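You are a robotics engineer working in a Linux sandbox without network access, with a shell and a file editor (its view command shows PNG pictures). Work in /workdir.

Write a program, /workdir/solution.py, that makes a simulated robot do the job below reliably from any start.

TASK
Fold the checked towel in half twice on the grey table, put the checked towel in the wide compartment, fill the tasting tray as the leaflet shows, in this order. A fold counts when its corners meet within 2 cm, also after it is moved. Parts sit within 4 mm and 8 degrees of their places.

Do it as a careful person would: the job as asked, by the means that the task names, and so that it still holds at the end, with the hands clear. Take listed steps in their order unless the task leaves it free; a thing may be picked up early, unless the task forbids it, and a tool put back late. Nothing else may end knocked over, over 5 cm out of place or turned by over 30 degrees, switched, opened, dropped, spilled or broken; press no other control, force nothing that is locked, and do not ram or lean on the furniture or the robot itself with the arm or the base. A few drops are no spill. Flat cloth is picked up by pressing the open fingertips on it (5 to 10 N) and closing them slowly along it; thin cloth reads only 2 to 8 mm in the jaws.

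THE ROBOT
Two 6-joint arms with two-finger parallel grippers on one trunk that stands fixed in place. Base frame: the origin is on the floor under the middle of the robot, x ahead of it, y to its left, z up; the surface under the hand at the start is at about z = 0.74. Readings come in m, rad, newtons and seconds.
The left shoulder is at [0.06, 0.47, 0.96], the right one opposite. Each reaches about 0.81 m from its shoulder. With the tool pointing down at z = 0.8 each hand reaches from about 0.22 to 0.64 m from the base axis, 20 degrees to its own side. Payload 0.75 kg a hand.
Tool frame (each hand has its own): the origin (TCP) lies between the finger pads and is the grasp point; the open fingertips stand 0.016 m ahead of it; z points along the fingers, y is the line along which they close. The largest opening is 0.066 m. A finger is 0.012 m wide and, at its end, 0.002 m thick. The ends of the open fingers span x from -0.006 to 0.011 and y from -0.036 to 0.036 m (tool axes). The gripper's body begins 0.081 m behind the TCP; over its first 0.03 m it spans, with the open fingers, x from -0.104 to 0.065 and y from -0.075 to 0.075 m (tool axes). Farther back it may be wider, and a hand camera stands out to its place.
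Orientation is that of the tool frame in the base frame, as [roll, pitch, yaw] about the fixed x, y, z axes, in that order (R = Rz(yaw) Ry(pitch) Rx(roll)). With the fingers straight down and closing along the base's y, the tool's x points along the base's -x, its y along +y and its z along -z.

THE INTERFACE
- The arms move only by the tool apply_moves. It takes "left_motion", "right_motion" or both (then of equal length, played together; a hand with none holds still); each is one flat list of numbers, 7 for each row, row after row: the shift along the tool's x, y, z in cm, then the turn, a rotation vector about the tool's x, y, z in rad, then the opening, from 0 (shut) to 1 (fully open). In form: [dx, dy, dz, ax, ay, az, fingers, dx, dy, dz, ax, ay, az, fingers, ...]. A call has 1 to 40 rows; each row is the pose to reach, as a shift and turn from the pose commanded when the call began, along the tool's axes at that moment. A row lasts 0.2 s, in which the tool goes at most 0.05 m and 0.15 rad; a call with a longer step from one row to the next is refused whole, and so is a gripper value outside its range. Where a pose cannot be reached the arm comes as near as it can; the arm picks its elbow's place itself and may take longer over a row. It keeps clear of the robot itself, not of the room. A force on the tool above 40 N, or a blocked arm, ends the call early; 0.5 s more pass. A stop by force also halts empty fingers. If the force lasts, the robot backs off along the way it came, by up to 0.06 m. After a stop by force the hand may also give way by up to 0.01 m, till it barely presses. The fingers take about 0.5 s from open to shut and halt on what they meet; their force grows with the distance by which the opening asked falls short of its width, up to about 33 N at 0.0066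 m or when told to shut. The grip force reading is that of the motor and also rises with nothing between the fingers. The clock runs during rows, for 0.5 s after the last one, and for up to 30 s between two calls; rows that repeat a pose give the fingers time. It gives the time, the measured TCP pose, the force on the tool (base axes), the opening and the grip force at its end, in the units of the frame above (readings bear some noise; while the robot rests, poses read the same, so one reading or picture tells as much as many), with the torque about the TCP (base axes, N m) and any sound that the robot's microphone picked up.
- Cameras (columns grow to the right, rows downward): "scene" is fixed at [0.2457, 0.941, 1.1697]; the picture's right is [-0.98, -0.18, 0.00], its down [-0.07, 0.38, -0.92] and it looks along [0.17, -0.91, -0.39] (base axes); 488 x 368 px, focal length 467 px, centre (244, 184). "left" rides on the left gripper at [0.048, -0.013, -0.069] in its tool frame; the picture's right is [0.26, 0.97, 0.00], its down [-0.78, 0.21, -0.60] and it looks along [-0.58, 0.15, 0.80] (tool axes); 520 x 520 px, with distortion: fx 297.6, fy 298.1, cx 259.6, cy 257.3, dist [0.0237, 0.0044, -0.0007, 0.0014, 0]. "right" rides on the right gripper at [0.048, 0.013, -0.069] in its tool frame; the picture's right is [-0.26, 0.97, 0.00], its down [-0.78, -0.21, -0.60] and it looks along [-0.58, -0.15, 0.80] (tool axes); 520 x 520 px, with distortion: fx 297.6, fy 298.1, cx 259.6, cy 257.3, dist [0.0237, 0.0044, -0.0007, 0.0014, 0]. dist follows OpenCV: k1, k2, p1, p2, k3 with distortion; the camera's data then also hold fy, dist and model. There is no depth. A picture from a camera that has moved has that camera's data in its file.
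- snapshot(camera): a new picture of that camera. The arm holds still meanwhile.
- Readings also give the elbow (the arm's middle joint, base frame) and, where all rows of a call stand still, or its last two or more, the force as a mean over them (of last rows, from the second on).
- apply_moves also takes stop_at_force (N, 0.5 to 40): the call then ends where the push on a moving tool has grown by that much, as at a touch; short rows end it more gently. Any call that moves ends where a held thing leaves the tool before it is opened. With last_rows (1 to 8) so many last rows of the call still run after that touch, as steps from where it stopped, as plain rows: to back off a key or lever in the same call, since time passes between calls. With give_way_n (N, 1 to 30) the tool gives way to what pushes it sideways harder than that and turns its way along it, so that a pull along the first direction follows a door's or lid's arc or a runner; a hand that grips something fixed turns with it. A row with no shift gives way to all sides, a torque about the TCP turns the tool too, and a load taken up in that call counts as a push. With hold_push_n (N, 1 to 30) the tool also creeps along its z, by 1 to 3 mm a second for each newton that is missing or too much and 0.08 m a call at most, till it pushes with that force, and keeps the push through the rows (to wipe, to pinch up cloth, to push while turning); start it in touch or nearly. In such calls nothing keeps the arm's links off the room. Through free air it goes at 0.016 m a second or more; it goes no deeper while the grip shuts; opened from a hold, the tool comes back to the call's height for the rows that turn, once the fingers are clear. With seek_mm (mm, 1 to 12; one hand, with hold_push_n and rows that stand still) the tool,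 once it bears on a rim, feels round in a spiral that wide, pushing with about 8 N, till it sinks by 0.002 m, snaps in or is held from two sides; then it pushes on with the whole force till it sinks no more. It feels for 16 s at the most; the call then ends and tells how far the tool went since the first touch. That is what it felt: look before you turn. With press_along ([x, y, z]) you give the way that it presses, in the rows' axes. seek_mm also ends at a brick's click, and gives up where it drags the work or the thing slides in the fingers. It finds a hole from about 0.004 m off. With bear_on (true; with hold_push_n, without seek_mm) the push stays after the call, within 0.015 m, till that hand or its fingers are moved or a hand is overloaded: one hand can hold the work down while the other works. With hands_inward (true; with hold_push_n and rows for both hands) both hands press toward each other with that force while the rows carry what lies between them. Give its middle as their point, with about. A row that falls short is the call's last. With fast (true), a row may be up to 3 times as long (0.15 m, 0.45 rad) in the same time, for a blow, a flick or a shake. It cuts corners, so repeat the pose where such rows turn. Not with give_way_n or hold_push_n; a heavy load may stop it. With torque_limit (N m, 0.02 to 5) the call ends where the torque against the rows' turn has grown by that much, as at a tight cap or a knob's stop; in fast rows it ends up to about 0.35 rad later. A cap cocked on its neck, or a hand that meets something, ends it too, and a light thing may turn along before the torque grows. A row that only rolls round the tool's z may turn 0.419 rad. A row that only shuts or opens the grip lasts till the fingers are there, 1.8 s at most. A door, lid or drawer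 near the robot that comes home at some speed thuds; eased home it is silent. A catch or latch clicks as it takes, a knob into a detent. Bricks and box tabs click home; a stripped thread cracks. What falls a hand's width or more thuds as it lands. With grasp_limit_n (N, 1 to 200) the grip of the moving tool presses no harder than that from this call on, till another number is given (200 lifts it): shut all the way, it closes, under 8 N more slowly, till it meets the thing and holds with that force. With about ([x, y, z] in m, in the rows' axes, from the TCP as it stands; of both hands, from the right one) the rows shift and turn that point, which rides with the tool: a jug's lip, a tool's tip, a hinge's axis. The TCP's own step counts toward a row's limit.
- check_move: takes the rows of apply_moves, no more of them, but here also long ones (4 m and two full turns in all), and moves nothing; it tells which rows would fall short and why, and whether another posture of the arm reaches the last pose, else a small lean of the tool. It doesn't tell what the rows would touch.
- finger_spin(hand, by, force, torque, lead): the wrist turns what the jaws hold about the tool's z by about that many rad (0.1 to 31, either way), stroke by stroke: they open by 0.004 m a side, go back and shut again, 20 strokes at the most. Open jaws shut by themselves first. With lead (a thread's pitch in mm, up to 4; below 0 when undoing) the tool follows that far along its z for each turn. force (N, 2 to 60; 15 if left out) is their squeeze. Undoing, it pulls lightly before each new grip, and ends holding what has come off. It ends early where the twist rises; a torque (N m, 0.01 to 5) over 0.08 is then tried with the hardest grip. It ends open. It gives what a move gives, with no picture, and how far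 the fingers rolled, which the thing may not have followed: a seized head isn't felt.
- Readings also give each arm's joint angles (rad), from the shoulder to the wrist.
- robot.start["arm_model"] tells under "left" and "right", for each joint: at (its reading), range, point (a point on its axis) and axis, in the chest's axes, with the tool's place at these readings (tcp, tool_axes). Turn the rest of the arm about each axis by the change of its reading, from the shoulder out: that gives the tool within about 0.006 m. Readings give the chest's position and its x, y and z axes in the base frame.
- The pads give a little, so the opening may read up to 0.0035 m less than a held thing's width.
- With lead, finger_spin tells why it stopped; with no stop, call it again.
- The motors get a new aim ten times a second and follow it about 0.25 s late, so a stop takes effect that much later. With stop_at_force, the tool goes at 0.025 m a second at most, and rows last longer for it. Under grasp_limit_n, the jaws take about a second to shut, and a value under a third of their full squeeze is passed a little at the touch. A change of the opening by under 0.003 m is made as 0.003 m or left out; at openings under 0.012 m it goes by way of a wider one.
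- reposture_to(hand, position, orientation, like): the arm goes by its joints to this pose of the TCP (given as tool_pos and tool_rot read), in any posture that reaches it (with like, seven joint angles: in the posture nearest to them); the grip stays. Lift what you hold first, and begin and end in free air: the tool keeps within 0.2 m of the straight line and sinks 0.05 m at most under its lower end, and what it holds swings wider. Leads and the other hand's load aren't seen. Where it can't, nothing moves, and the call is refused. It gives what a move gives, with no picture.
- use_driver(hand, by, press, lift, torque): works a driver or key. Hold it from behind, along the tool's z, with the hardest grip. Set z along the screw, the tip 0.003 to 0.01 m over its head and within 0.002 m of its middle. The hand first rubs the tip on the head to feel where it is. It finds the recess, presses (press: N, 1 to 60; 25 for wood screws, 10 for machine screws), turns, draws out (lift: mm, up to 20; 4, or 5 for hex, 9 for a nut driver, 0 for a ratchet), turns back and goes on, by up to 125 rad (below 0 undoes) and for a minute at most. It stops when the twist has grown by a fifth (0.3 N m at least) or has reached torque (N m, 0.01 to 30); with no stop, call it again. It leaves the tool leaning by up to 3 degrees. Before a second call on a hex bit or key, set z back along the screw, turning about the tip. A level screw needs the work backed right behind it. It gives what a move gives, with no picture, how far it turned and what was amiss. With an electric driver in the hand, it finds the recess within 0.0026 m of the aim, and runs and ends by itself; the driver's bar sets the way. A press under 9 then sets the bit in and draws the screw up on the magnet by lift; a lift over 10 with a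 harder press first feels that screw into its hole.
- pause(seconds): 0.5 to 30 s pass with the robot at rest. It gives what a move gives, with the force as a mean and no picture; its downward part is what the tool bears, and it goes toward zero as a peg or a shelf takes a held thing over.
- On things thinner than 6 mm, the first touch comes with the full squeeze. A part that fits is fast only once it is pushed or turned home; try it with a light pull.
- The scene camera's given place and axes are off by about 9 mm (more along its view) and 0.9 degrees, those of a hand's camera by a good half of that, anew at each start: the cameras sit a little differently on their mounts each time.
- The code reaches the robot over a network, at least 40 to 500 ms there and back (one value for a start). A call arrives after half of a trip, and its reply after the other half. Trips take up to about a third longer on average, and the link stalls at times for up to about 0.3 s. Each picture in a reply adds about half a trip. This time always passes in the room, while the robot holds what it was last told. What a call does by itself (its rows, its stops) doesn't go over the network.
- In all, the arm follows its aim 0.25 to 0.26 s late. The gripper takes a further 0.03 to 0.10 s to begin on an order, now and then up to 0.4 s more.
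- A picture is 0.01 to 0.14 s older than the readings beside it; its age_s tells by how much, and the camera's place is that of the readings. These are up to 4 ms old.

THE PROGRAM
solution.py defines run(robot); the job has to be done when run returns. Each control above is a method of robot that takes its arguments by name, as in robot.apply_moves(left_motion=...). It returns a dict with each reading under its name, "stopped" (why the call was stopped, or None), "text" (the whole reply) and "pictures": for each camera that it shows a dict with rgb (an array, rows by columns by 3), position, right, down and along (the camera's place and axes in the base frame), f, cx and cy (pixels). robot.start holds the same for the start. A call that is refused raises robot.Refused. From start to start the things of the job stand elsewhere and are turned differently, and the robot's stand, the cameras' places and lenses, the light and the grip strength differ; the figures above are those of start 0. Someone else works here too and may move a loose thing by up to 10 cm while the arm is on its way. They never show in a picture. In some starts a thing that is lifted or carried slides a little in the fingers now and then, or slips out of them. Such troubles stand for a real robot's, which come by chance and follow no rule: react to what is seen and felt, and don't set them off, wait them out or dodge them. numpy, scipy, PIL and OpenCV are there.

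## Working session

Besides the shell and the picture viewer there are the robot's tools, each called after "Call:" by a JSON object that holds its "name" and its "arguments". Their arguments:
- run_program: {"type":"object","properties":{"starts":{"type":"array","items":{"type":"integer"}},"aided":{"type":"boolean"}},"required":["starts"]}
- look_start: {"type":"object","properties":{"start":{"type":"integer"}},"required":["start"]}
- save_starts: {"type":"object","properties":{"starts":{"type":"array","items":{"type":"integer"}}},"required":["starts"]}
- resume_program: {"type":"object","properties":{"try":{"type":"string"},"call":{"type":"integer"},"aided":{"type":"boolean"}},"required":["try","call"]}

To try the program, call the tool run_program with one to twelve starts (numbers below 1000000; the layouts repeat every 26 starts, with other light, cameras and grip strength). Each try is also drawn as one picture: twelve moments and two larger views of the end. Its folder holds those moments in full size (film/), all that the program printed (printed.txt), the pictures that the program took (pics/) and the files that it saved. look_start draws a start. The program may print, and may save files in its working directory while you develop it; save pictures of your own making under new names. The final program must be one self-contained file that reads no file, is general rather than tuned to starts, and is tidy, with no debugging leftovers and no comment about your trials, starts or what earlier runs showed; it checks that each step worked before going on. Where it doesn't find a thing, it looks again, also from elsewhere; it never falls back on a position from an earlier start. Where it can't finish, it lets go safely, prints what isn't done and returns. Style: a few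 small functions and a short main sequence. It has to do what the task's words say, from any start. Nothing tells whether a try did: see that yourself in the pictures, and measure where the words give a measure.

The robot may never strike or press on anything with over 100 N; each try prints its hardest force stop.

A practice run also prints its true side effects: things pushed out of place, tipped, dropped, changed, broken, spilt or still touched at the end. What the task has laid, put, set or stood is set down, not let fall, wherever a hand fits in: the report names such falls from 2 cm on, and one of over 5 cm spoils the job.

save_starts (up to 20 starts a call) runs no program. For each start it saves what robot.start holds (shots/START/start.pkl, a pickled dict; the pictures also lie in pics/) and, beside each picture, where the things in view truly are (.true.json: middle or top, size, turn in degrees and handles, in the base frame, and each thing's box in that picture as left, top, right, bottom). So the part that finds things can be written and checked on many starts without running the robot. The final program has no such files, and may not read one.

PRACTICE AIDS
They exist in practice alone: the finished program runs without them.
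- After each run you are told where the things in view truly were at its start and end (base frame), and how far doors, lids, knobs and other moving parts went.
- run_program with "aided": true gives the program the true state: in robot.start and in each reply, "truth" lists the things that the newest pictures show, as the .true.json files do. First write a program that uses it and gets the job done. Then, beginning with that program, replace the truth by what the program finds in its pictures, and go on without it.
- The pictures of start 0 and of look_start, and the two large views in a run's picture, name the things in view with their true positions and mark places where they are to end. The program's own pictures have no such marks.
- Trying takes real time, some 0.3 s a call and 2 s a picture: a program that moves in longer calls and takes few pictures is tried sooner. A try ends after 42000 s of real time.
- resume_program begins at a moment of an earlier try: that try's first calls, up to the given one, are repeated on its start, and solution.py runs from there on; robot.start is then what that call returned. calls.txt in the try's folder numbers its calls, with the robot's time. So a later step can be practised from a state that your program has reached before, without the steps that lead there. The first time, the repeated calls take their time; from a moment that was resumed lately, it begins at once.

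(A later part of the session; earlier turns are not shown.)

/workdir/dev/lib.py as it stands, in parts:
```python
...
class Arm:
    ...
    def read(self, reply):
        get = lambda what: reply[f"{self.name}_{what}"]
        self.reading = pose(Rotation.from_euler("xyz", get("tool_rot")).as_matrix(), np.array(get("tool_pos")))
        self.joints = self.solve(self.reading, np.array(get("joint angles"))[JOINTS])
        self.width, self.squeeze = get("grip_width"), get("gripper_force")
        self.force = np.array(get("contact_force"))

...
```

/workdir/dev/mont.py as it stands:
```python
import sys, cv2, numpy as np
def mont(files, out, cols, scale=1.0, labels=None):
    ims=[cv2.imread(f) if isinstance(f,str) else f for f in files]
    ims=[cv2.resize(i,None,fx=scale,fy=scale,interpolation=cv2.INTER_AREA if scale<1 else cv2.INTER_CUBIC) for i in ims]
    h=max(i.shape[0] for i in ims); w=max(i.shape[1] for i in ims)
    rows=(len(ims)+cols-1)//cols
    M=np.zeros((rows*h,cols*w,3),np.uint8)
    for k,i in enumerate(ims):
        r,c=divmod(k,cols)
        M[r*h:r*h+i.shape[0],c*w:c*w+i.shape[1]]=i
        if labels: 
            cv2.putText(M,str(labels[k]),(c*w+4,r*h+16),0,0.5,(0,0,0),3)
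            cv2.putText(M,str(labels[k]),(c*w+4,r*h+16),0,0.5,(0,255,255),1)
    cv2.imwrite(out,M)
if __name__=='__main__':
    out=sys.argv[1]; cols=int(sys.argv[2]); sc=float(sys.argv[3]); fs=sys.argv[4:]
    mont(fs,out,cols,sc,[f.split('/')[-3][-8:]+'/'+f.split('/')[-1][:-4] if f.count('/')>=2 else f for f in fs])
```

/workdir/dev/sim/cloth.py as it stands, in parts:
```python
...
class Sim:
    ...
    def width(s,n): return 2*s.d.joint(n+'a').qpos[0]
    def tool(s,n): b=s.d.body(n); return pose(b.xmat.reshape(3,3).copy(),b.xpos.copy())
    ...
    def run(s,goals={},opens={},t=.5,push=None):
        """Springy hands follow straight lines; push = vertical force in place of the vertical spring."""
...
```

```bash
cd /workdir/dev; cat parts/p2_view.py parts/p3_towel.py parts/p4_survey.py
```

```text
# ---------------------------------------------------------------- pictures

def camera_pose(picture):
    axes = np.array([picture["right"], picture["down"], picture["along"]], float).T
    return pose(turn(angle_of(axes)), np.array(picture["position"], float))


class View:
    """A picture of a hand's camera, with the true pose of the camera and the tool."""

    def __init__(self, picture, arm):
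        self.rgb, self.arm = picture["rgb"], arm
        self.lens = np.array([[picture["f"], 0, picture["cx"]], [0, picture["fy"], picture["cy"]], [0, 0, 1.0]])
        self.distortion = np.array(picture["dist"], float)
        self.joints, self.reading, self.width = arm.joints, arm.reading, arm.width
        self.stated = camera_pose(picture)
        self.logs = cv2.GaussianBlur(np.log(self.rgb.astype(np.float32) + 25), (0, 0), 0.8)
        self.update()

    def update(self, offsets=None):
        """Work out the true poses from the arm's calibration."""
        arm = self.arm
        self.tool = arm.correction(self.joints, arm.offsets if offsets is None else offsets) @ self.reading
        self.camera = self.tool @ arm.mount @ arm.remount

    def project(self, points, camera=None):
        camera = self.camera if camera is None else camera
        local = (np.asarray(points, float) - camera[:3, 3]) @ camera[:3, :3]
        x, y = (np.clip(local[..., k] / np.maximum(local[..., 2], 1e-3), -3, 3) for k in (0, 1))
        k1, k2, p1, p2, _ = self.distortion
        r2 = x * x + y * y
        radial = 1 + k1 * r2 + k2 * r2 * r2
        bent = np.stack([x * radial + 2 * p1 * x * y + p2 * (r2 + 2 * x * x),
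                         y * radial + p1 * (r2 + 2 * y * y) + 2 * p2 * x * y], -1)
        return bent * np.diag(self.lens)[:2] + self.lens[:2, 2]

    def rays(self, pixels):
        flat = cv2.undistortPoints(np.asarray(pixels, float).reshape(-1, 1, 2), self.lens, self.distortion)
        return np.c_[flat[:, 0], np.ones(len(flat))] @ self.camera[:3, :3].T

    def ground(self, pixels, z):
        """Where these pixels lie if they are at height z."""
        rays, eye = self.rays(pixels), self.camera[:3, 3]
        return eye + rays * ((z - eye[2]) / np.minimum(rays[:, 2], -1e-3))[:, None]

    def clear(self, margin=8):
        """Mask of the pixels that the hand's own fingers leave free."""
        mask = np.zeros(self.rgb.shape[:2], np.uint8)
        for side in (-1, 1):
            shape = FINGER_HULL * [1, side, 1] + [0, side * self.width / 2, 0]
            shape = (shape[:, None] + (shape[None] - shape[:, None]) * np.linspace(0, 1, 5)[:, None, None, None])
            outline = self.project(place(self.tool, shape.reshape(-1, 3)))
            cv2.fillConvexPoly(mask, cv2.convexHull(outline.astype(np.int32)), 1)
        mask[[0, -1]] = mask[:, [0, -1]] = 1
        return cv2.dilate(mask, cv2.getStructuringElement(cv2.MORPH_ELLIPSE, (2 * margin + 1,) * 2)) == 0

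    def plan(self, grid, image):
        """`image` as it appears at the 3-D points of `grid`."""
        pixels = self.project(grid).astype(np.float32)
        return cv2.remap(image, pixels[..., 0], pixels[..., 1], cv2.INTER_LINEAR)

    def edges(self, pixels, normals, span):
        """For each pixel, how far along its normal the strongest edge nearby lies, and its strength."""
        along = np.arange(-span - 1, span + 1.01, 0.5)
        across = normals[:, ::-1] * [-1, 1]
        profile = 0
        for aside in (-1.5, 0, 1.5):
            spots = (pixels[:, None] + across[:, None] * aside + normals[:, None] * along[:, None]).astype(np.float32)
            profile += cv2.remap(self.logs, spots[..., 0], spots[..., 1], cv2.INTER_LINEAR,
                                 borderMode=cv2.BORDER_REPLICATE) / 3
        slope = norm(profile[:, 2:] - profile[:, :-2])
        before, here, after, along = slope[:, :-2], slope[:, 1:-1], slope[:, 2:], along[2:-2]
        score = np.where((here >= before) & (here >= after), here, 0) * np.exp(-0.8 * (along / span) ** 2)
        best = np.arange(len(pixels)), score.argmax(1)
        a, b, c = before[best], here[best], after[best]
        return along[best[1]] + np.clip(0.25 * (a - c) / np.minimum(a - 2 * b + c, -1e-6), -0.25, 0.25), score[best]

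    def outline(self, points, tangents):
        """Pixels and picture normals of points on 3-D edges."""
        pixels = self.project(points)
        return pixels, unit(self.project(points + 1e-4 * tangents) - pixels)[:, ::-1] * [1, -1]

    def fit(self, shape, start, spread, spans, mask=None):
        """Move the numbers of `shape` (giving edge points and tangents) until it lies on the picture's edges.

        `spread` tells how far each number may be off. Gives the numbers and the share of points that fit.
        """
        start, spread = np.array(start, float), np.array(spread, float)
        numbers, share = start.copy(), 0.0
        for span in spans:
            pixels, normals = self.outline(*shape(numbers))
            seen = inside(np.ones(self.rgb.shape[:2], bool) if mask is None else mask, pixels)
            if seen.sum() < 12:
                return numbers, 0.0
            pixels, normals = pixels[seen], normals[seen]
            gaps, strength = self.edges(pixels, normals, span)
            slopes = np.stack([((self.project(shape(numbers + 1e-3 * step)[0][seen]) - pixels) * normals).sum(1)
                               for step in np.diag(spread)], 1) * 1e3
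            change, noise = np.zeros(len(start)), 0.25 * span
            for _ in range(5):
                weights = (strength > 0.02) / (noise ** 2 + (gaps - slopes @ change) ** 2) / 4
                change = np.linalg.solve(slopes.T @ (slopes * weights[:, None]) + np.eye(len(start)),
                                         slopes.T @ (gaps * weights) - (numbers - start) / spread)
            numbers = numbers + change * spread
            share = np.mean((abs(gaps - slopes @ change) < 0.9) & (strength > 0.02))
        return numbers, share


def inside(mask, pixels):
    """Which pixels lie on the mask."""
    cols, rows = np.moveaxis(np.round(pixels).astype(int), -1, 0)
    within = (cols >= 0) & (rows >= 0) & (cols < mask.shape[1]) & (rows < mask.shape[0])
    return within & mask[rows * within, cols * within]


def segment(start, end, count):
    start, end = np.array(start, float), np.array(end, float)
    return start + (end - start) * ((np.arange(count) + 0.5) / count)[:, None], np.tile(unit(end - start), (count, 1))


def joined(edges):
    return tuple(np.vstack(part) for part in zip(*edges))


def moved(frame, edges):
    return place(frame, edges[0]), edges[1] @ frame[:3, :3].T


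def table_grid(low, high, z, cell):
    x, y = np.meshgrid(np.arange(low[0], high[0], cell), np.arange(low[1], high[1], cell), indexing="ij")
    return np.stack([x, y, np.full_like(x, z)], -1)


# ---------------------------------------------------------------- calibration

FINGER_HULL = np.array([[0.0084, 0, 0.016], [-0.0013, 0, 0.016], [0.0084, 0.0025, 0.016], [-0.0213, 0.0052, -0.04],
                        [0.0156, 0.0176, -0.02], [0.021, 0.031, -0.04], [0.021, 0.0052, -0.04],
                        [-0.026, 0.006, -0.06], [0.021, 0.031, -0.06]])
CLOTH = TABLE + 0.002     # height of the flat towel's face
CHECK = 0.05              # spacing of its dark squares


def finger_edges(width):
    """The outline of both fingertips in the tool frame."""
    edges = []
    for side in (-1, 1):
        corner = lambda x, y, z: (x, side * (width / 2 - 0.0002 + y), z)
        edges += [segment(corner(0.0074, 0, 0.0159), corner(-0.0003, 0, 0.0159), 10),
                  segment(corner(-0.00125, 0, 0.0159), corner(-0.0213, 0.0054, -0.04), 20),
                  segment(corner(0.0084, 0.0023, 0.0159), corner(0.0156, 0.0176, -0.02), 20)]
    return joined(edges)


def calibrate_mount(views):
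    """Find how the camera sits on its hand from where the open fingers appear in its pictures."""
    view, arm = views[0], views[0].arm
    own = view.logs
    view.logs = np.mean([v.logs for v in views], 0)
    edges = moved(np.linalg.inv(arm.mount), finger_edges(view.width))
    shape = lambda six: moved(view.camera @ np.linalg.inv(nudge(six)), edges)
    steps = np.arange(-0.016, 0.0161, 0.001)
    shifts = np.stack(np.meshgrid(steps[6:-6], steps[6:-6], steps), -1).reshape(-1, 3)
    pixels, normals = view.project(edges[0] - shifts[:, None], np.eye(4)), view.outline(*shape(np.zeros(6)))[1]
    grey = cv2.GaussianBlur(view.logs.max(2), (0, 0), 1.5)
    sides = [cv2.remap(grey, *np.moveaxis(pixels + way * normals, -1, 0).astype(np.float32), cv2.INTER_LINEAR,
                       borderMode=cv2.BORDER_REPLICATE) for way in (-4, 4)]
    start = np.r_[0, 0, 0, shifts[np.minimum(abs(sides[0] - sides[1]), 0.6).mean(1).argmax()]]
    six, share = view.fit(shape, start, [0.006] * 3 + [0.005] * 3, (8, 6, 4, 3, 3))
    view.logs = own
    if share < 0.6:
        raise Failed(f"the {arm.name} camera does not show its fingers")
    arm.remount = nudge(six)
    for v in views:
        v.update()


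def dark_squares(view, z=CLOTH):
    """Pixels of the towel's dark blue squares, taken to lie at height z."""
    foot, cell = view.camera[:2, 3], 0.001
    reach = min(0.42, 1.7 * (view.camera[2, 3] - z))
    grid = table_grid(foot - reach, foot + reach, z, cell)
    logs, seen = view.plan(grid, view.logs), view.plan(grid, view.clear().astype(np.float32)) > 0.99
    seen &= (grid - view.camera[:3, 3]) @ view.camera[:3, 2] > 0.03
    blob = lambda image: cv2.GaussianBlur(image, (0, 0), 3.0)
    ring = lambda image: cv2.GaussianBlur(image, (0, 0), 9.0)
    red, blue = logs[..., 0].copy(), logs[..., 2] - logs[..., 0]
    score, tint = ring(red) - blob(red), blob(blue) - ring(blue)
    peaks = (score == ndimage.maximum_filter(score, 21)) & (score > 0.12) & (tint > 0.05)
    peaks &= ndimage.minimum_filter(seen, 27, mode="constant")
    sharp, spots = cv2.GaussianBlur(blue - red, (0, 0), 1.0), []
    for i, j in np.argwhere(peaks):
        patch = sharp[i - 11:i + 12, j - 11:j + 12]
        top, rim = np.median(patch[8:15, 8:15]), np.percentile(np.r_[patch[[0, -1]].ravel(), patch[:, [0, -1]].ravel()], 85)
        weight = np.clip((patch - rim) / max(top - rim, 1e-3) * 4 - 1.5, 0, 1)
        if 110 < weight.sum() < 290:
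            spots.append(grid[i, j] + np.r_[(np.array(ndimage.center_of_mass(weight)) - 11) * cell, 0])
    return view.project(np.reshape(spots, (-1, 3)))


def number_squares(spots):
    """Row and column of each of these squares in their largest patch (nan for strays); all as complex numbers."""
    gaps = spots[None] - spots[:, None]
    near = abs(abs(gaps) - CHECK) < 0.013
    gaps = gaps * np.exp(-1j * np.angle(np.sum(gaps[near] ** 4)) / 4) / CHECK
    steps = np.round(gaps)
    linked = near & (abs(gaps - steps) < 0.25)
    numbers = np.full(len(spots), np.nan, complex)
    if linked.any():
        queue = [linked.sum(1).argmax()]
        numbers[queue[0]] = 0
        for known in queue:
            for other in np.flatnonzero(linked[known] & np.isnan(numbers)):
                numbers[other] = numbers[known] + steps[known, other]
                queue.append(other)
    return numbers


def means(values, groups):
    return (np.bincount(groups, values.real) + 1j * np.bincount(groups, values.imag)) / np.bincount(groups)


def calibrate_joints(arms, views):
    """Find the joints' offsets that make all pictures agree on the flat towel's squares.

    Gives the squares' rows and columns, their places, and how often each was seen.
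    """
    sightings = []
    for view in views:
        pixels = dark_squares(view)
        numbers = number_squares(flat(view.ground(pixels, CLOTH))) if len(pixels) > 5 else np.array([np.nan])
        if np.isfinite(numbers).sum() > 5:
            sightings.append((view, pixels[np.isfinite(numbers)], numbers[np.isfinite(numbers)]))
    if any(sum(view.arm is arm for view, _, _ in sightings) < 4 for arm in arms):
        raise Failed("the towel is not to be seen")
    mounts = [arm.remount for arm in arms]
    which = np.concatenate([np.full(len(pixels), k) for k, (_, pixels, _) in enumerate(sightings)])
    numbers = np.concatenate([numbers for _, _, numbers in sightings])

    def spots(guess):
        for arm, mount, nine in zip(arms, mounts, guess.reshape(-1, 9)):
            tips = place(np.linalg.inv(arm.mount @ mount), TIP)
            arm.offsets = nine[:6] * np.radians([1, 1, 1, 2, 2, 2])
            arm.remount = mount @ pose(turn(0.005 * nine[6:]), tips, tips)
        for view in views:
            view.update()
        return np.concatenate([flat(view.ground(pixels, CLOTH)) for view, pixels, _ in sightings])

    def off_grid(places, numbers, groups):
        """How far squares lie off a regular grid that each group may shift; and that grid's step."""
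        places, numbers = places - means(places, groups)[groups], numbers - means(numbers, groups)[groups]
        step = CHECK * np.exp(1j * np.angle(np.vdot(numbers, places)))
        return places - step * numbers, step

    guess, _ = best_fit(lambda guess: off_grid(spots(guess), numbers, which)[0].view(float) / 0.005, 9 * len(arms), 3)
    places = spots(guess)
    places /= off_grid(places, numbers, which)[1]
    origin = np.angle(np.exp(2j * np.pi * places.view(float).reshape(-1, 2)).sum(0)).view(complex) / (2 * np.pi)
    keys, square = np.unique(np.round(places - origin), return_inverse=True)
    noise = np.concatenate([0.0002 + 0.001 * norm(view.ground(pixels, CLOTH) - view.camera[:3, 3])
                            for view, pixels, _ in sightings])

    def residuals(guess):
        places = spots(guess)
        middles = means(places, square)
        return np.r_[(places - middles[square]) / noise,
                     off_grid(middles, keys, np.zeros(len(keys), int))[0] / 0.005].view(float)

    guess, left = best_fit(residuals, 9 * len(arms), 7)
    if np.percentile(abs(left), 90) > 3:
        raise Failed("the pictures of the towel do not agree")
    return keys, means(spots(guess), square), np.bincount(square)


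# ---------------------------------------------------------------- the towel

TOWEL = 0.30 + 0.40j      # its length away from the robot and across; places on it are complex numbers as well


def stripes_at(views, sheet, spots, across):
    """How much darker the towel is on these spots of its stripes than `across` from them."""
    contrasts = []
    for view in views:
        clear = view.clear()
        trios = [view.project(np.c_[p.real, p.imag, np.full(len(p), CLOTH)])
                 for p in (sheet(spots + way * across) for way in (0, -1, 1))]
        seen = np.all([inside(clear, pixels) for pixels in trios], 0)
        on, one, other = (view.logs[tuple(np.round(pixels[seen]).astype(int).T[::-1])][:, 0] for pixels in trios)
        contrasts += list(np.minimum(one, other) - on)
    return np.median(contrasts) if contrasts else 0.0


def smooth_map(sources, targets, reach=0.07):
    """A smooth function through the plane that takes the sources to the targets."""
    def mapping(spots):
        out = []
        for spot in np.ravel(spots):
            gaps = sources - spot
            weights = 1 / (1 + (abs(gaps) / reach) ** 3)
            basis = np.c_[np.ones(len(gaps)), gaps.real, gaps.imag] * weights[:, None]
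            out.append(np.linalg.lstsq(basis, targets * weights, rcond=None)[0][0])
        return np.reshape(out, np.shape(spots))
    return mapping


def map_towel(views, keys, places, counts):
    """A function from places on the flat towel (0 is its near right corner) to places on the table."""
    size = np.round(TOWEL / CHECK)
    within = lambda first: ((keys - first).real >= 0) & ((keys - first).real < size.real) & \
                           ((keys - first).imag >= 0) & ((keys - first).imag < size.imag)
    first = max((a + 1j * b for a in set(keys.real) for b in set(keys.imag)), key=lambda f: counts[within(f)].sum())
    good = within(first)
    if len(set(keys[good].real)) < size.real or len(set(keys[good].imag)) < size.imag:
        raise Failed("only a part of the towel is to be seen")
    spots = (keys[good] - first) * CHECK
    sheet, margin = smooth_map(spots, places[good]), 0
    for along, across, length, count in ((1, 1j, TOWEL.real, size.imag), (1j, 1, TOWEL.imag, size.real)):
        row = across * CHECK * np.arange(1, count - 1)
        before, after = (stripes_at(views, sheet, row + along * beyond, across * CHECK / 2)
                         for beyond in (-CHECK / 2, length - CHECK / 2))
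        margin += along * (0.007 if after > before else CHECK - 0.007)
    return smooth_map(spots + margin, places[good])


def survey_towel(arms):
    """Look at the towel from several sides with both hands, calibrate the arms on it, and map it."""
    def look_from(tilt, heading, ahead, aside, z):
        spot = lambda arm: at([centre.real + ahead, centre.imag + arm.side * aside], z)
        move({arm: arm.nearest(pose(aim(tilt, -arm.side * heading), spot(arm))) for arm in arms})
        return [arm.look() for arm in arms]

    centre = 0.45 + 0j
    views = look_from(-15, 0, -0.12, 0.14, 1.0)
    spots = np.concatenate([flat(view.ground(dark_squares(view), CLOTH)) for view in views])
    if len(spots) > 10:
        centre = np.clip(np.median(spots.real), 0.36, 0.54) + 1j * np.clip(np.median(spots.imag), -0.05, 0.05)
    for station in ((-10, -25, -0.10, 0.12, 0.91), (25, 30, -0.08, 0.13, 0.90), (-10, 95, 0.03, 0.22, 0.94),
                    (20, 75, -0.04, 0.36, 0.95), (-20, 30, -0.06, 0.15, 0.93)):
        views += look_from(*station)
    for arm in arms:
        calibrate_mount([view for view in views if view.arm is arm])
    sheet = map_towel(views, *calibrate_joints(arms, views))
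    for arm in arms:
        arm.goal = arm.tool
    return sheet
```

```bash
cd /workdir/dev; cat parts/cloth1.py; cat parts/exp9.py 2>/dev/null || cat exp9.py; cat parts/devlog.py parts/ids.py 2>/dev/null
```

```text
def xyz(c, z): return np.array([c.real, c.imag, z])
def corners(robot): return np.array(robot.thing('checked towel')['own_corners'])
def tw(robot, tag):
    t = robot.thing('checked towel'); c = corners(robot)
    note(tag, robot.last['time'], 'top', t['top_z'], 'open', t['lies_open'], 'gaps', [int(1000*norm(c[i]-c[j])) for i, j in ((0,1),(2,3),(0,3),(1,2),(0,2),(1,3))], '|', (c*1000).astype(int).tolist())
def shot(robot, tag): robot.snapshot(camera='scene'); tw(robot, tag)
N = 14
def top_path(spot, tilt, heading, opening, z=.001, roll=0):
    toe = TIP + [0.0048*(tilt > 10), 0, 0]
    return [pose(turn(np.radians([0, roll, 0]))@aim(tilt, heading), xyz(spot, TABLE+z), toe)]*(N+1), np.linspace(opening, 0, N+1)
def edge_path(edge, out, tilt, heading, overlap, roll=3.0, opening=1.0, still=1.0):
    out3 = xyz(out, 0); rot = turn(np.radians(roll)*np.cross(UP, out3)) @ aim(tilt, heading)
    outer = np.sign(rot[:, 1] @ out3); toe = TIP + [0.0048*(tilt > 10), 0, 0]
    ws = np.linspace(opening, 0, N+1)*JAWS
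    return [pose(rot, xyz(edge + out*(w - overlap + (1-still)*(ws[0]-w)/2), TABLE+.0005), toe + [0, outer*w/2, 0]) for w in ws], ws/JAWS
def pinch(robot, plans, force=7):
    first = {a: p[0][0] for a, p in plans.items()}
    down = [round(float(v), 3) for v in -list(first.values())[0][2, :3]]
    move({a: shifted(g, .012*UP) for a, g in first.items()}, {a: p[1][0] for a, p in plans.items()}, within=.002)
    move(first, step=.004, free=False)
    rub({a: [p[1][0]]*6 for a, p in plans.items()}, hold_push_n=force, press_along=down)
    note(' press', [a.tip - place(first[a], TIP) for a in plans], [a.force for a in plans])
    r = rub({a: np.r_[p[1][1:], 0, 0, 0] for a, p in plans.items()}, {a: p[0][1:] for a, p in plans.items()}, hold_push_n=force, press_along=down)
    if r['stopped']:
        note(' stop', r['stopped'][:50], [a.width for a in plans])
        rub({a: [a.width/JAWS]*5 for a in plans}, hold_push_n=force, press_along=down)
        rub({a: np.r_[np.linspace(a.width/JAWS, 0, 4)[1:], 0, 0, 0] for a in plans}, hold_push_n=force, press_along=down)
    note(' closed', [a.width for a in plans], [a.tip - place(p[0][-1], TIP) for a, p in plans.items()])
    return {a: p[0][-1] for a, p in plans.items()}
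def carry(goals, mid, ways, step=.012):
    for xy, z, yaw, *lean in ways:
        frame = pose(turn(np.radians([sum(lean), 0, 0]))@turn(np.radians(yaw)*UP), xyz(xy, TABLE+z), xyz(mid, TABLE))
        r = move({a: frame@g for a, g in goals.items()}, step=step)
        if r['stopped'] or min(a.width for a in goals) < .001: note('  carry', z, r['stopped'], [a.width for a in goals])
def letgo(arms, opening=.35):
    rub({a: np.linspace(0, opening, 4)[1:] for a in arms})
    move({a: shifted(a.goal, .05*UP) for a in arms}, step=.015)
def fold1(robot, arms, bias=-.003, opening=.8, inset=.028, force=7):
    L, R = arms
    sheet = survey_towel(arms); keep('calib', {a.name: (a.offsets, a.remount) for a in arms})
    gauge = np.mean(sheet(np.array([0,.3,.3+.4j,.4j])) - flat(corners(robot))); keep('gauge', gauge); note('gauge', gauge)
    tray = flat(np.array(robot.thing('tasting tray')['centre'])) + gauge
    x0 = max(min(tray.real-.145, sheet(np.array([0, .4j])).real.min()), .28)
    spots = {a: sheet(.15+bias+.2j+a.side*(.2-inset)*1j) for a in arms}; mid = (spots[L]+spots[R])/2
    yaw = np.degrees(np.angle((spots[L]-spots[R])/1j))
    plans = {a: top_path(spots[a], 0, yaw-90*a.side, opening, roll=.5) for a in arms}
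    move({a: a.nearest(shifted(p[0][0], .14*UP)) for a, p in plans.items()}, {L: 1, R: 1}); L.look(); R.look()
    goals = pinch(robot, plans, force)
    for k in range(2):
        carry(goals, mid, [(mid, .015, 0)])
        empty = [a for a in arms if a.width < .001]
        if not empty: break
        note('RETRY', [a.name for a in empty]); shot(robot, 'retry')
        carry(goals, mid, [(mid, .003, 0)])
        for a in empty: pinch(robot, {a: plans[a]}, 9)
    y = max(mid.imag, tray.imag+.148+.245)*1j
    carry(goals, mid, [(mid, .05, 0), (x0-.015+y, .165, -yaw), (x0+.005+y, .135, -yaw), (x0+.07+y, .07, -yaw), (x0+.148+y, .010, -yaw)])
    letgo(arms); shot(robot, 'fold1')
    return gauge, x0, y, tray
def gaze(target, far, tilt, heading):
    rot = aim(tilt, heading); d = rot @ np.array([-np.sin(.3), 0, np.cos(.3)])
    return pose(rot, target - far*d, [.048, 0, -.069])
#          tilt overlap open | transfer overlap, roll, still, open
VARS = {0:(15,.036,.85,.040,7,1,.9), 1:(20,.036,.85,.030,7,1,.75), 2:(15,.030,.75,.045,4,1,1), 3:(25,.036,.85,.040,7,0,.9), 4:(15,.042,.95,.035,10,1,.85),
        5:(25,.030,.75,.045,7,1,1), 6:(30,.036,.85,.035,4,1,.85), 7:(20,.025,.7,.025,7,1,.7), 8:(15,.036,.85,.045,7,0,1), 10:(20,.042,.95,.035,7,1,.85)}
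def flip(robot, arms, gauge, tray, tilt, overlap, opening):
    L, R = arms
    c = flat(corners(robot)) + gauge
    out = (c[0]+c[1]-c[2]-c[3]); out /= abs(out); yaw = np.degrees(np.angle(out*1j))
    end = (c[0]+c[1])/2 + .072*out*1j
    plans = {R: edge_path(end, out, tilt, yaw, overlap, opening=opening)}
    move({R: shifted(plans[R][0][0], .09*UP), L: L.nearest(gaze(xyz(end+.30j, .745), .26, 10, -60))}, {L: 1, R: 1}); R.look(); L.look()
    goals = pinch(robot, plans)
    mid = flat(place(goals[R], TIP)); yE = tray.imag+.148+.245
    drag = (c[2]+c[3]).imag/2 - yE
    carry(goals, mid, [(mid+.01j, .06, 0), (mid-.02j, .21, 0), (mid-.02j-(drag-.136)*1j, .21, 0)], step=.02)
    move({L: L.nearest(gaze(xyz(end.real+(yE-.03)*1j, .745), .26, 25, -75)), R: shifted(R.goal, np.array([0, yE-.21-R.goal[1,3], -.015]))}, step=.02); L.look(); shot(robot, 'top')
    c = flat(corners(robot)) + gauge; left = (c[2]+c[3])/2 + .072; note('left end', left, yE)
    carry(goals, mid, [(left-.12j, .115, 0), (left-.05j, .04, 0), (left-.015j, .012, 0)]); L.look(); shot(robot, 'down')
    rub({R: [.2, .4, .6, .6]})
    move({R: shifted(R.goal, np.array([0, -.005, .04]))}, step=.015)
    move({R: pose(aim(-5, 0), xyz(left-.12j-.03, .89))}, {R: 1}); L.look(); R.look(); shot(robot, 'fold2')
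def transfer(robot, arms, gauge, tray, overlap, roll, still, opening):
    L, R = arms
    c = flat(corners(robot)) + gauge
    crease = c.mean() + .075 - .197j; note('crease', crease, robot.thing('checked towel')['centre'])
    plans = {R: edge_path(crease, -1j, 5, 0, overlap, roll, opening, still)}
    move({R: shifted(plans[R][0][0], .05*UP), L: L.nearest(gaze(xyz(crease, .83), .33, 50, -80))}); R.look()
    goals = pinch(robot, plans); L.look()
    home = tray-.041j; mid = flat(place(goals[R], TIP))
    carry(goals, mid, [(mid+.02j, .05, 0), (mid+.05j, .15, 0), (mid+.03j, .245, 0)], step=.015); L.look(); shot(robot, 'hang')
    carry(goals, mid, [(home+.11, .245, -90)], step=.02); shot(robot, 'turned')
    carry(goals, mid, [(home+.105, .185, -90), (home+.005, .095, -90), (home-.085, .022, -90)]); shot(robot, 'laid')
    letgo([R], .6); move({R: pose(aim(-15, 0), xyz(home-.08, .93)), L: pose(aim(-15,0), np.array([.33,.32,1.0]))}, {R: 1}); R.look(); shot(robot, 'end')
def run(robot):
    sid = start_id(robot); robot = Logged(robot)
    arms = L, R = Arm(robot, 'left'), Arm(robot, 'right')
    v = VARS[sid]; note(sid, v)
    try:
        gauge, x0, y, tray = fold1(robot, arms)
        move({a: a.nearest(pose(aim(-10, -45*a.side), xyz(x0+.03+y+a.side*.17j, .90))) for a in arms}, {L: 1, R: 1}); L.look(); R.look(); shot(robot, 'seen')
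        if max(abs(np.diff(flat(corners(robot))))[[0, 2]]) > .03: return
        flip(robot, arms, gauge, tray, *v[:3])
        transfer(robot, arms, gauge, tray, *v[3:])
    except Failed as e:
        import traceback; note(traceback.format_exc()[-700:])
    finally:
        dump()


# ---- DEV ONLY
import pickle, time
LOG = []
class Logged:
    def __init__(s, robot):
        s.r = robot; s.start = robot.start; s.Refused = robot.Refused; s.last = robot.start; s.truth = robot.start.get('truth'); s.n = 0
        LOG.append(('start', robot.start))
    def __getattr__(s, name):
        def call(**kw):
            s.n += 1
            r = getattr(s.r, name)(**kw)
            if r.get('truth'): s.truth = r['truth']
            if 'time' in r: s.last = r
            LOG.append((name, kw, r, s.n))
            return r
        return call
    def thing(s, name):
        for t in s.truth or []:
            if t['name'] == name: return t
OUT = open('out.txt', 'w')
def note(*a):
    with np.printoptions(precision=4, suppress=True, linewidth=200): print(*a, file=OUT, flush=True)
def keep(tag, obj): LOG.append(('keep', tag, obj))
def dump(): pickle.dump(LOG, open('log.pkl', 'wb'))
IDS = {0: [0.246, 0.941, 1.17], 1: [0.327, -0.906, 1.271], 2: [-0.005, 1.133, 1.133], 3: [0.135, -0.912, 1.114], 4: [0.132, -0.934, 1.073], 5: [0.235, -0.98, 1.276], 6: [-0.022, -1.181, 1.261], 7: [0.448, 1.196, 1.11], 8: [0.196, -0.935, 1.08], 9: [0.086, -0.871, 1.264], 10: [-0.019, 1.199, 1.3], 11: [-0.407, 1.441, 1.427], 12: [0.097, -1.222, 1.33], 13: [0.212, -0.912, 1.172], 14: [0.172, -1.256, 1.223], 15: [0.001, -1.182, 1.4], 16: [0.354, -0.973, 1.234], 17: [0.516, -0.958, 1.242], 18: [0.168, -1.317, 1.303], 19: [0.303, 0.948, 1.16], 20: [-0.041, 1.462, 1.26], 21: [0.185, 1.295, 1.147], 22: [0.298, -0.912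, 1.23], 23: [0.319, -0.912, 1.289], 24: [0.179, 0.98, 1.201], 25: [-0.114, 1.168, 1.334], 26: [0.226, 0.921, 1.226], 27: [0.394, -1.277, 1.254], 28: [0.087, -0.877, 1.238], 29: [0.042, -0.851, 1.203], 30: [-0.49, -0.872, 1.44], 31: [-0.205, 0.948, 1.259], 32: [0.054, -0.846, 1.174], 33: [0.367, 1.205, 1.074], 34: [0.184, -0.913, 1.238], 35: [0.258, -0.938, 1.07], 36: [-0.012, 1.246, 1.109], 37: [-1.225, -1.295, 1.851], 38: [0.048, -0.891, 1.123], 39: [0.094, -1.271, 1.157]}
def start_id(robot):
    p=np.array(robot.start['pictures']['scene']['position'])
    return min(IDS,key=lambda k:np.linalg.norm(p-IDS[k]))
```

```bash
cd /workdir/dev; cat sim/cloth.py sim/t1.py; cat ../runs/012_start0/out.txt; cat ../runs/012_start4/out.txt
```

```text
"""My own rough model of a towel and two grippers, to screen hand paths (dev only)."""
import sys; sys.path.insert(0,'/workdir/dev')
import mujoco, numpy as np, cv2, time
from lib import pose, aim, turn, place, between, shifted, TIP, JAWS, UP, norm, angle_of, flat
from scipy.spatial.transform import Rotation
def hand(n):
    f=''
    for s,nm in((1,'a'),(-1,'b')):
        f+=f'''<body name="{n}{nm}" gravcomp="1"><joint name="{n}{nm}" type="slide" axis="0 {s} 0" range="0 .034" damping="20" armature=".2"/>
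        <geom type="box" size=".006 .001 .018" pos=".0036 {s*.001} -.0021" class="f"/>
        <geom type="box" size=".005 .001 .018" pos=".0036 {s*.0075} -.004" euler="{s*17} 0 0" class="f"/></body>'''
    return f'''<body name="{n}m" mocap="true" pos="0.3 {.3 if n=='L' else -.3} .5" quat="0 0 1 0"/>
    <body name="{n}" pos="0.3 {.3 if n=='L' else -.3} .5" quat="0 0 1 0" gravcomp="1"><freejoint/><inertial pos="0 0 0" mass="1" diaginertia=".01 .01 .01"/>{f}</body>'''
def build(nx=13,ny=17,young=3e4,mu=.5,mut=.6,muf=1.5,dt=.002,mass=.03,thick=.002,extra=''):
    return mujoco.MjModel.from_xml_string(f'''<mujoco><option timestep="{dt}" solver="CG" tolerance="1e-6" iterations="60" integrator="implicitfast" jacobian="sparse" viscosity="0.0005" {extra}/>
    <size memory="50M"/><default><default class="f"><geom friction="{muf}" priority="2" solref=".004 1" solimp=".95 .99 .001" contype="2" conaffinity="1" mass=".05"/></default></default>
    <worldbody><geom type="plane" size="2 2 .1" friction="{mut}" priority="1" solref=".004 1" solimp=".95 .99 .001"/>{hand('L')}{hand('R')}
    <flexcomp name="c" type="grid" count="{nx} {ny} 1" spacing="{.3/(nx-1)} {.4/(ny-1)} .01" pos=".4 0 .0011" dim="2" radius=".001" mass="{mass}">
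    <edge equality="true" solref=".004 1" solimp=".95 .99 .001"/><elasticity young="{young}" poisson="0" thickness="{thick}" elastic2d="bend" damping="0"/>
    <contact selfcollide="auto" internal="false" friction="{mu}" solref=".004 1" solimp=".95 .99 .001"/></flexcomp></worldbody>
    <equality><joint joint1="La" joint2="Lb" solref=".004 1"/><joint joint1="Ra" joint2="Rb" solref=".004 1"/></equality>
    <actuator><position joint="La" kp="10000" forcerange="-66 66"/><position joint="Ra" kp="10000" forcerange="-66 66"/></actuator></mujoco>''')
class Sim:
    def __init__(s,seed=0,**kw):
        s.m=build(**kw); s.d=mujoco.MjData(s.m); s.nx,s.ny=kw.get('nx',13),kw.get('ny',17); s.rng=np.random.default_rng(seed)
        s.goal={n:pose(aim(),np.array([.3,y,.5])) for n,y in(('L',.3),('R',-.3))}; s.open={'L':1.,'R':1.}
        s.tri=s.m.flex_elem.reshape(-1,3); s.q0=s.m.jnt_qposadr[s.m.body_jntadr[s.m.flex_vertbodyid[0]]]
        s.m.dof_damping[s.m.body_dofadr[s.m.flex_vertbodyid[0]]:]=2e-4
        s.bid={n:s.m.body(n).id for n in'LR'}; s.frames=[]; s.push={'L':0,'R':0}
        mujoco.mj_forward(s.m,s.d); s.rest=s.V.copy()
    @property
    def V(s): return s.d.flexvert_xpos.reshape(s.nx,s.ny,3)
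    def setV(s,V): s.d.qpos[s.q0:]=(V-s.rest).ravel(); s.d.qvel[:]=0; mujoco.mj_forward(s.m,s.d)
    def corners(s): V=s.V; return np.array([V[0,0],V[-1,0],V[-1,-1],V[0,-1]])
    def gaps(s): c=s.corners(); return [int(1000*norm(c[i]-c[j])) for i,j in((0,1),(2,3),(0,3),(1,2),(0,2),(1,3))]
    def width(s,n): return 2*s.d.joint(n+'a').qpos[0]
    def tool(s,n): b=s.d.body(n); return pose(b.xmat.reshape(3,3).copy(),b.xpos.copy())
    def put(s,n,T,o):
        a=s.m.jnt_qposadr[s.m.body_jntadr[s.bid[n]]]; q=Rotation.from_matrix(T[:3,:3]).as_quat()
        s.d.qpos[a:a+7]=np.r_[T[:3,3],q[3],q[:3]]; s.d.qpos[a+7:a+9]=o*JAWS/2; s.goal[n]=T; s.open[n]=o; mujoco.mj_forward(s.m,s.d)
    def run(s,goals={},opens={},t=.5,push=None):
        """Springy hands follow straight lines; push = vertical force in place of the vertical spring."""
        k=max(1,int(t/.01)); paths={n:between(s.goal[n],goals.get(n,s.goal[n]),k) for n in'LR'}; sub=int(round(.01/s.m.opt.timestep))
        o0=dict(s.open)
        for i in range(k):
            for j,n in enumerate('LR'):
                s.open[n]=o0[n]+(opens.get(n,o0[n])-o0[n])*(i+1)/k; s.d.ctrl[j]=s.open[n]*JAWS/2-(.003 if s.open[n]<1e-6 else 0)
                T=s.tool(n); G=paths[n][i]; a=s.m.body_dofadr[s.bid[n]]; v=s.d.qvel[a:a+6]
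                F=2000*(G[:3,3]-T[:3,3])
                if push and n in push: F[2]=-push[n]
                s.m.dof_damping[a:a+3]=100; s.m.dof_damping[a+3:a+6]=1.0
                s.d.xfrc_applied[s.bid[n]]=np.r_[F,20*angle_of(G[:3,:3]@T[:3,:3].T)]
            mujoco.mj_step(s.m,s.d,sub)
        s.goal.update(goals)
    def save(s): return s.d.qpos.copy(),dict(s.goal),dict(s.open)
    def load(s,st): s.d.qpos[:]=st[0]; s.d.qvel[:]=0; s.goal,s.open=dict(st[1]),dict(st[2]); mujoco.mj_forward(s.m,s.d)
    def draw(s,tag='',az=-60,el=30,ctr=None,span=.42,size=380):
        V=s.V.reshape(-1,3); ctr=(V.max(0)+V.min(0))/2 if ctr is None else np.array(ctr)
        a,e=np.radians([az,el]); f=-np.array([np.cos(e)*np.cos(a),np.cos(e)*np.sin(a),np.sin(e)]); r=np.cross(f,UP); r/=norm(r); u=np.cross(r,f)
        im=np.full((size,size,3),150,np.uint8); items=[]
        P=lambda X:np.stack([size/2+(X-ctr)@r/span*size,size/2-(X-ctr)@u/span*size],-1)
        sub=np.array([[[1,0,0],[.5,.5,0],[.5,0,.5]],[[0,1,0],[.5,.5,0],[0,.5,.5]],[[0,0,1],[0,.5,.5],[.5,0,.5]],[[.5,.5,0],[0,.5,.5],[.5,0,.5]]])
        sub=np.einsum('aij,bjk->abik',sub,sub).reshape(-1,3,3)
        R0=s.rest.reshape(-1,3)
        zb=np.full((size,size),9.); 
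        for t in s.tri:
            n=np.cross(V[t[1]]-V[t[0]],V[t[2]]-V[t[0]]); n/=norm(n); c=R0[t].mean(0)-R0[0]
            q=(c[0]>.15)+2*(c[1]>.2); col=np.array([(90,90,250),(90,220,90),(250,150,90),(90,220,240)][q])*(1-.15*((int(c[0]/.025)+int(c[1]/.025))%2))*(.45+.55*abs(n@[.3,-.3,.9]))
            p=P(V[t]); d=(V[t]-ctr)@f; lo=np.clip(p.min(0).astype(int),0,size-1); hi=np.clip(p.max(0).astype(int)+2,0,size)
            if (hi<=lo).any(): continue
            X,Y=np.meshgrid(np.arange(lo[0],hi[0]),np.arange(lo[1],hi[1])); M=np.c_[p,np.ones(3)].T
            if abs(np.linalg.det(M))<1e-3: continue
            w=np.stack([X,Y,np.ones_like(X)],-1)@np.linalg.inv(M).T; z=w@d; ok=(w>-1e-3).all(-1)&(z<zb[Y,X]); zb[Y[ok],X[ok]]=z[ok]; im[Y[ok],X[ok]]=col
        G=s.V; rim=np.r_[G[0],G[:,-1],G[-1,::-1],G[::-1,0]]; rim=np.vstack([a+(b-a)*np.linspace(0,1,30)[:,None] for a,b in zip(rim,rim[1:])])
        for p,d in zip(P(rim).astype(int),(rim-ctr)@f):
            if 0<=p[0]<size and 0<=p[1]<size and d<zb[p[1],p[0]]+.003: im[p[1],p[0]]=0
        for n in'LR':
            for sg in(1,-1):
                p=P(place(s.tool(n),np.array([[-.0024,0,.0159],[.0096,0,.0159],[.0096,0,-.02],[-.0024,0,-.02]])+[0,sg*s.width(n)/2,0])); cv2.polylines(im,[p.astype(np.int32)],True,(20,20,20),1)
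        cv2.putText(im,tag,(4,14),0,.45,(255,255,255),1); s.frames.append(im); return im
def sheet(frames,cols,out='/workdir/dev/m.png'):
    from mont import mont; mont(frames,out,cols)
def xyz(c,z): return np.array([c.real,c.imag,z])
def top_pinch(s,spots,heads,opening=.8,force=7,t=2.5):
    G={n:pose(aim(0,heads[n]),xyz(spots[n],.002),TIP) for n in spots}
    for n in G: s.put(n,shifted(G[n],.004*UP),opening)
    s.run(G,t=.2); s.run(t=.3,push={n:force for n in G}); s.run(opens={n:0 for n in G},t=t,push={n:force for n in G}); s.run(t=.3,push={n:force for n in G})
    return G
def carry(s,G,mid,ways,v=.08):
    for xy,z,*r in ways:
        rot=turn(np.radians([r[1] if len(r)>1 else 0,0,0]))@turn(np.radians(r[0] if r else 0)*UP)
        F=pose(rot,xyz(xy,z),xyz(mid,0)); g={n:F@T for n,T in G.items()}
        s.run(g,t=max(.2,max(norm(g[n][:3,3]-s.goal[n][:3,3]) for n in g)/v))
def letgo(s,ns,o=.35): s.run(opens={n:o for n in ns},t=.5); s.run({n:shifted(s.goal[n],.05*UP) for n in ns},t=.6); s.run(t=.4)
from cloth import *
young=float(sys.argv[1]); s=Sim(young=young); t0=time.time()
V=s.V.copy(); V[...,2]+=s.rng.uniform(0,.0008,V.shape[:2]); s.setV(V); s.run(t=.2)
G=top_pinch(s,{'L':.4+.172j,'R':.4-.172j},{'L':-90,'R':90}); print('w',s.width('L'),s.width('R'),time.time()-t0); s.draw('pinch',az=-80,el=15,span=.15,ctr=(.4,-.17,.02))
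carry(s,G,.4,[(.4,.05),(.47,.165)]); s.draw('hang')
carry(s,G,.4,[(.45,.135),(.385,.07),(.307,.01)]); s.draw('laid'); letgo(s,'LR'); s.draw('end')
print(young,s.gaps(),(s.corners()*1000).astype(int).tolist(),s.V[...,2].max(),time.time()-t0,s.d.time)
sheet(s.frames,4,f'/tmp/s{young:.0f}.png'); np.save(f'/tmp/strip{young:.0f}.npy',s.V)
0 (15, 0.036, 0.85, 0.04, 7, 1, 0.9)
gauge (-0.004004933703666835-0.005906868548858281j)
 press [array([ 0.0012, -0.0007,  0.0035]), array([0.0012, 0.0015, 0.0025])] [array([-3.4,  0.9,  9.1]), array([-2.4, -1.5,  9.6])]
 closed [0.0023, 0.0023] [array([ 0.0049, -0.0007,  0.0032]), array([0.0023, 0.0017, 0.0025])]
fold1 56.5 top 0.756 open 0.53 gaps [8, 10, 403, 402, 409, 396] | [[301, -176, 743], [306, -169, 741], [300, 233, 741], [291, 227, 742]]
seen 58.9 top 0.756 open 0.53 gaps [8, 10, 403, 402, 409, 396] | [[301, -176, 743], [306, -169, 741], [300, 233, 741], [291, 227, 742]]
 press [array([0.0008, 0.0003, 0.0016])] [array([-2.4,  0.3, 10.4])]
 closed [0.0035] [array([ 0.0058, -0.0062,  0.004 ])]
top 80.0 top 0.962 open 0.28 gaps [31, 12, 293, 283, 300, 276] | [[333, -211, 939], [343, -213, 909], [322, 15, 741], [314, 5, 741]]
left end (0.3859950662963332+0.004093131451141719j) 0.032093131451141704
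down 87.2 top 0.788 open 0.27 gaps [7, 13, 54, 53, 58, 49] | [[329, -15, 788], [329, -16, 781], [322, 19, 741], [314, 8, 741]]
fold2 92.3 top 0.769 open 0.27 gaps [21, 12, 18, 12, 11, 10] | [[314, 26, 741], [323, 7, 747], [322, 18, 741], [314, 8, 741]]
crease (0.3892450662963332-0.1881568685488583j) [0.404, -0.064, 0.745]
 press [array([0.0007, 0.0056, 0.0061])] [array([-2.3,  1. , 11.5])]
 closed [0.0062] [array([ 0.007 , -0.0084,  0.0046])]
hang 111.0 top 1.002 open 0.09 gaps [27, 16, 18, 45, 23, 30] | [[319, -109, 802], [321, -105, 829], [338, -113, 788], [337, -113, 804]]
turned 115.4 top 1.004 open 0.1 gaps [37, 18, 16, 59, 23, 44] | [[481, -346, 805], [508, -335, 828], [459, -351, 799], [468, -348, 815]]
laid 123.7 top 0.782 open 0.26 gaps [25, 8, 22, 30, 20, 24] | [[505, -323, 749], [480, -320, 750], [500, -343, 749], [492, -341, 751]]
end 130.6 top 0.777 open 0.27 gaps [25, 7, 21, 30, 20, 24] | [[505, -323, 749], [480, -320, 750], [500, -343, 749], [493, -341, 751]]
4 (15, 0.042, 0.95, 0.035, 10, 1, 0.85)
gauge (0.00963998835274392-0.00490914982381549j)
 press [array([ 0.0002, -0.0013,  0.0026]), array([0.0012, 0.0024, 0.0001])] [array([-3.6,  2.7, 10.7]), array([-6.4, -4.7, 12.3])]
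 stop stopped in row 11 (left hand): the held thing left [0.0095, 0.0092]
 closed [0.0021, 0.0022] [array([ 0.0077, -0.0043,  0.0026]), array([0.008 , 0.0069, 0.0003])]
fold1 69.2 top 0.756 open 0.53 gaps [23, 22, 396, 396, 415, 377] | [[306, -181, 741], [293, -162, 741], [292, 234, 741], [281, 215, 744]]
seen 71.8 top 0.756 open 0.53 gaps [23, 22, 396, 396, 415, 377] | [[306, -181, 741], [293, -162, 741], [292, 234, 741], [281, 215, 744]]
 press [array([ 0.0005, -0.0009, -0.0004])] [array([-4.2, -2.3,  9.8])]
 closed [0.0036] [array([ 0.007 , -0.006 ,  0.0015])]
top 94.0 top 0.957 open 0.31 gaps [16, 23, 289, 302, 307, 285] | [[314, -200, 934], [306, -188, 941], [310, 39, 741], [301, 18, 744]]
left end (0.38713998835274394+0.023590850176184508j) 0.03309085017618449
down 101.9 top 0.788 open 0.26 gaps [16, 22, 43, 52, 60, 35] | [[318, -16, 758], [310, -5, 767], [310, 41, 741], [301, 21, 744]]
fold2 107.1 top 0.771 open 0.27 gaps [32, 22, 36, 20, 16, 10] | [[305, 57, 743], [302, 26, 752], [310, 41, 741], [301, 21, 743]]
crease (0.38913998835274394-0.1656591498238155j) [0.385, -0.048, 0.745]
 press [array([-0.0005, -0.0003, -0.0001])] [array([-1.8, -1.6, 11.8])]
 closed [0.005] [array([ 0.0059, -0.0066,  0.0022])]
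hang 126.2 top 1.0 open 0.07 gaps [32, 32, 18, 49, 22, 18] | [[318, -84, 797], [308, -85, 828], [331, -99, 786], [317, -92, 814]]
turned 131.1 top 1.005 open 0.06 gaps [31, 33, 17, 52, 28, 18] | [[539, -321, 803], [537, -314, 834], [518, -336, 790], [530, -321, 818]]
laid 139.6 top 0.781 open 0.25 gaps [27, 20, 22, 27, 10, 9] | [[519, -332, 750], [493, -326, 758], [514, -341, 749], [497, -330, 750]]
end 151.6 top 0.78 open 0.25 gaps [28, 20, 23, 27, 10, 9] | [[520, -332, 749], [494, -325, 758], [514, -341, 749], [497, -330, 750]]
```

View /workdir/start0/pics/000_scene.png

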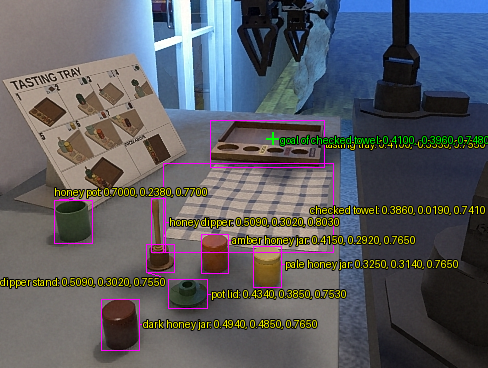

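```bash
cd /workdir/dev/sim; python3 - <<'E'
import re
s=open('cloth.py').read()
s=s.replace("def run(s,goals={},opens={},t=.5,push=None):","def run(s,goals={},opens={},t=.5,push=None,assist=0):")
s=s.replace("""            mujoco.mj_step(s.m,s.d,sub)
""","""            s.d.xfrc_applied[s.m.flex_vertbodyid]=0
            for n in (push if assist else ()):
                T=s.tool(n); loc=(s.d.flexvert_xpos-T[:3,3])@T[:3,:3]; w=s.width(n)/2
                near=(abs(loc[:,0]-.0036)<.03)&(abs(loc[:,1])<w)&(abs(loc[:,2])<.03)
                s.d.xfrc_applied[s.m.flex_vertbodyid[near],2]=assist*np.cos(loc[near,1]/w*np.pi/2)
            mujoco.mj_step(s.m,s.d,sub)
""")
s=s.replace("s.run(opens={n:0 for n in G},t=t,push={n:force for n in G}); s.run(t=.3","s.run(opens={n:opening*.9 for n in G},t=.3,push={n:force for n in G},assist=assist); s.run(opens={n:0 for n in G},t=t,push={n:force for n in G}); s.run(t=.3")
s=s.replace("opening=.8,force=7,t=2.5)","opening=.8,force=7,t=1.5,assist=.02)")
open('cloth.py','w').write(s)
E
(python3 t1.py 1e4 & python3 t1.py 5e4; wait) 2>&1 | tail; python3 ../mont.py ../m.png 1 1 /tmp/s10000.png /tmp/s50000.png
```

```text
w -0.001876547258223847 -0.0018758938935057596 2.786635637283325
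10000.0 [299, 240, 399, 393, 484, 474] [[257, -167, 0], [556, -185, 0], [562, 208, 0], [322, 226, 0]] 0.02862890985527407 7.867330551147461 9.419999999999815
w -0.0018733155289169749 -0.0018747753221005918 2.611178159713745
50000.0 [299, 299, 399, 399, 499, 499] [[247, -200, 1], [547, -199, 0], [547, 199, 0], [247, 199, 0]] 0.003109320992380837 8.242027282714844 9.419999999999815
```

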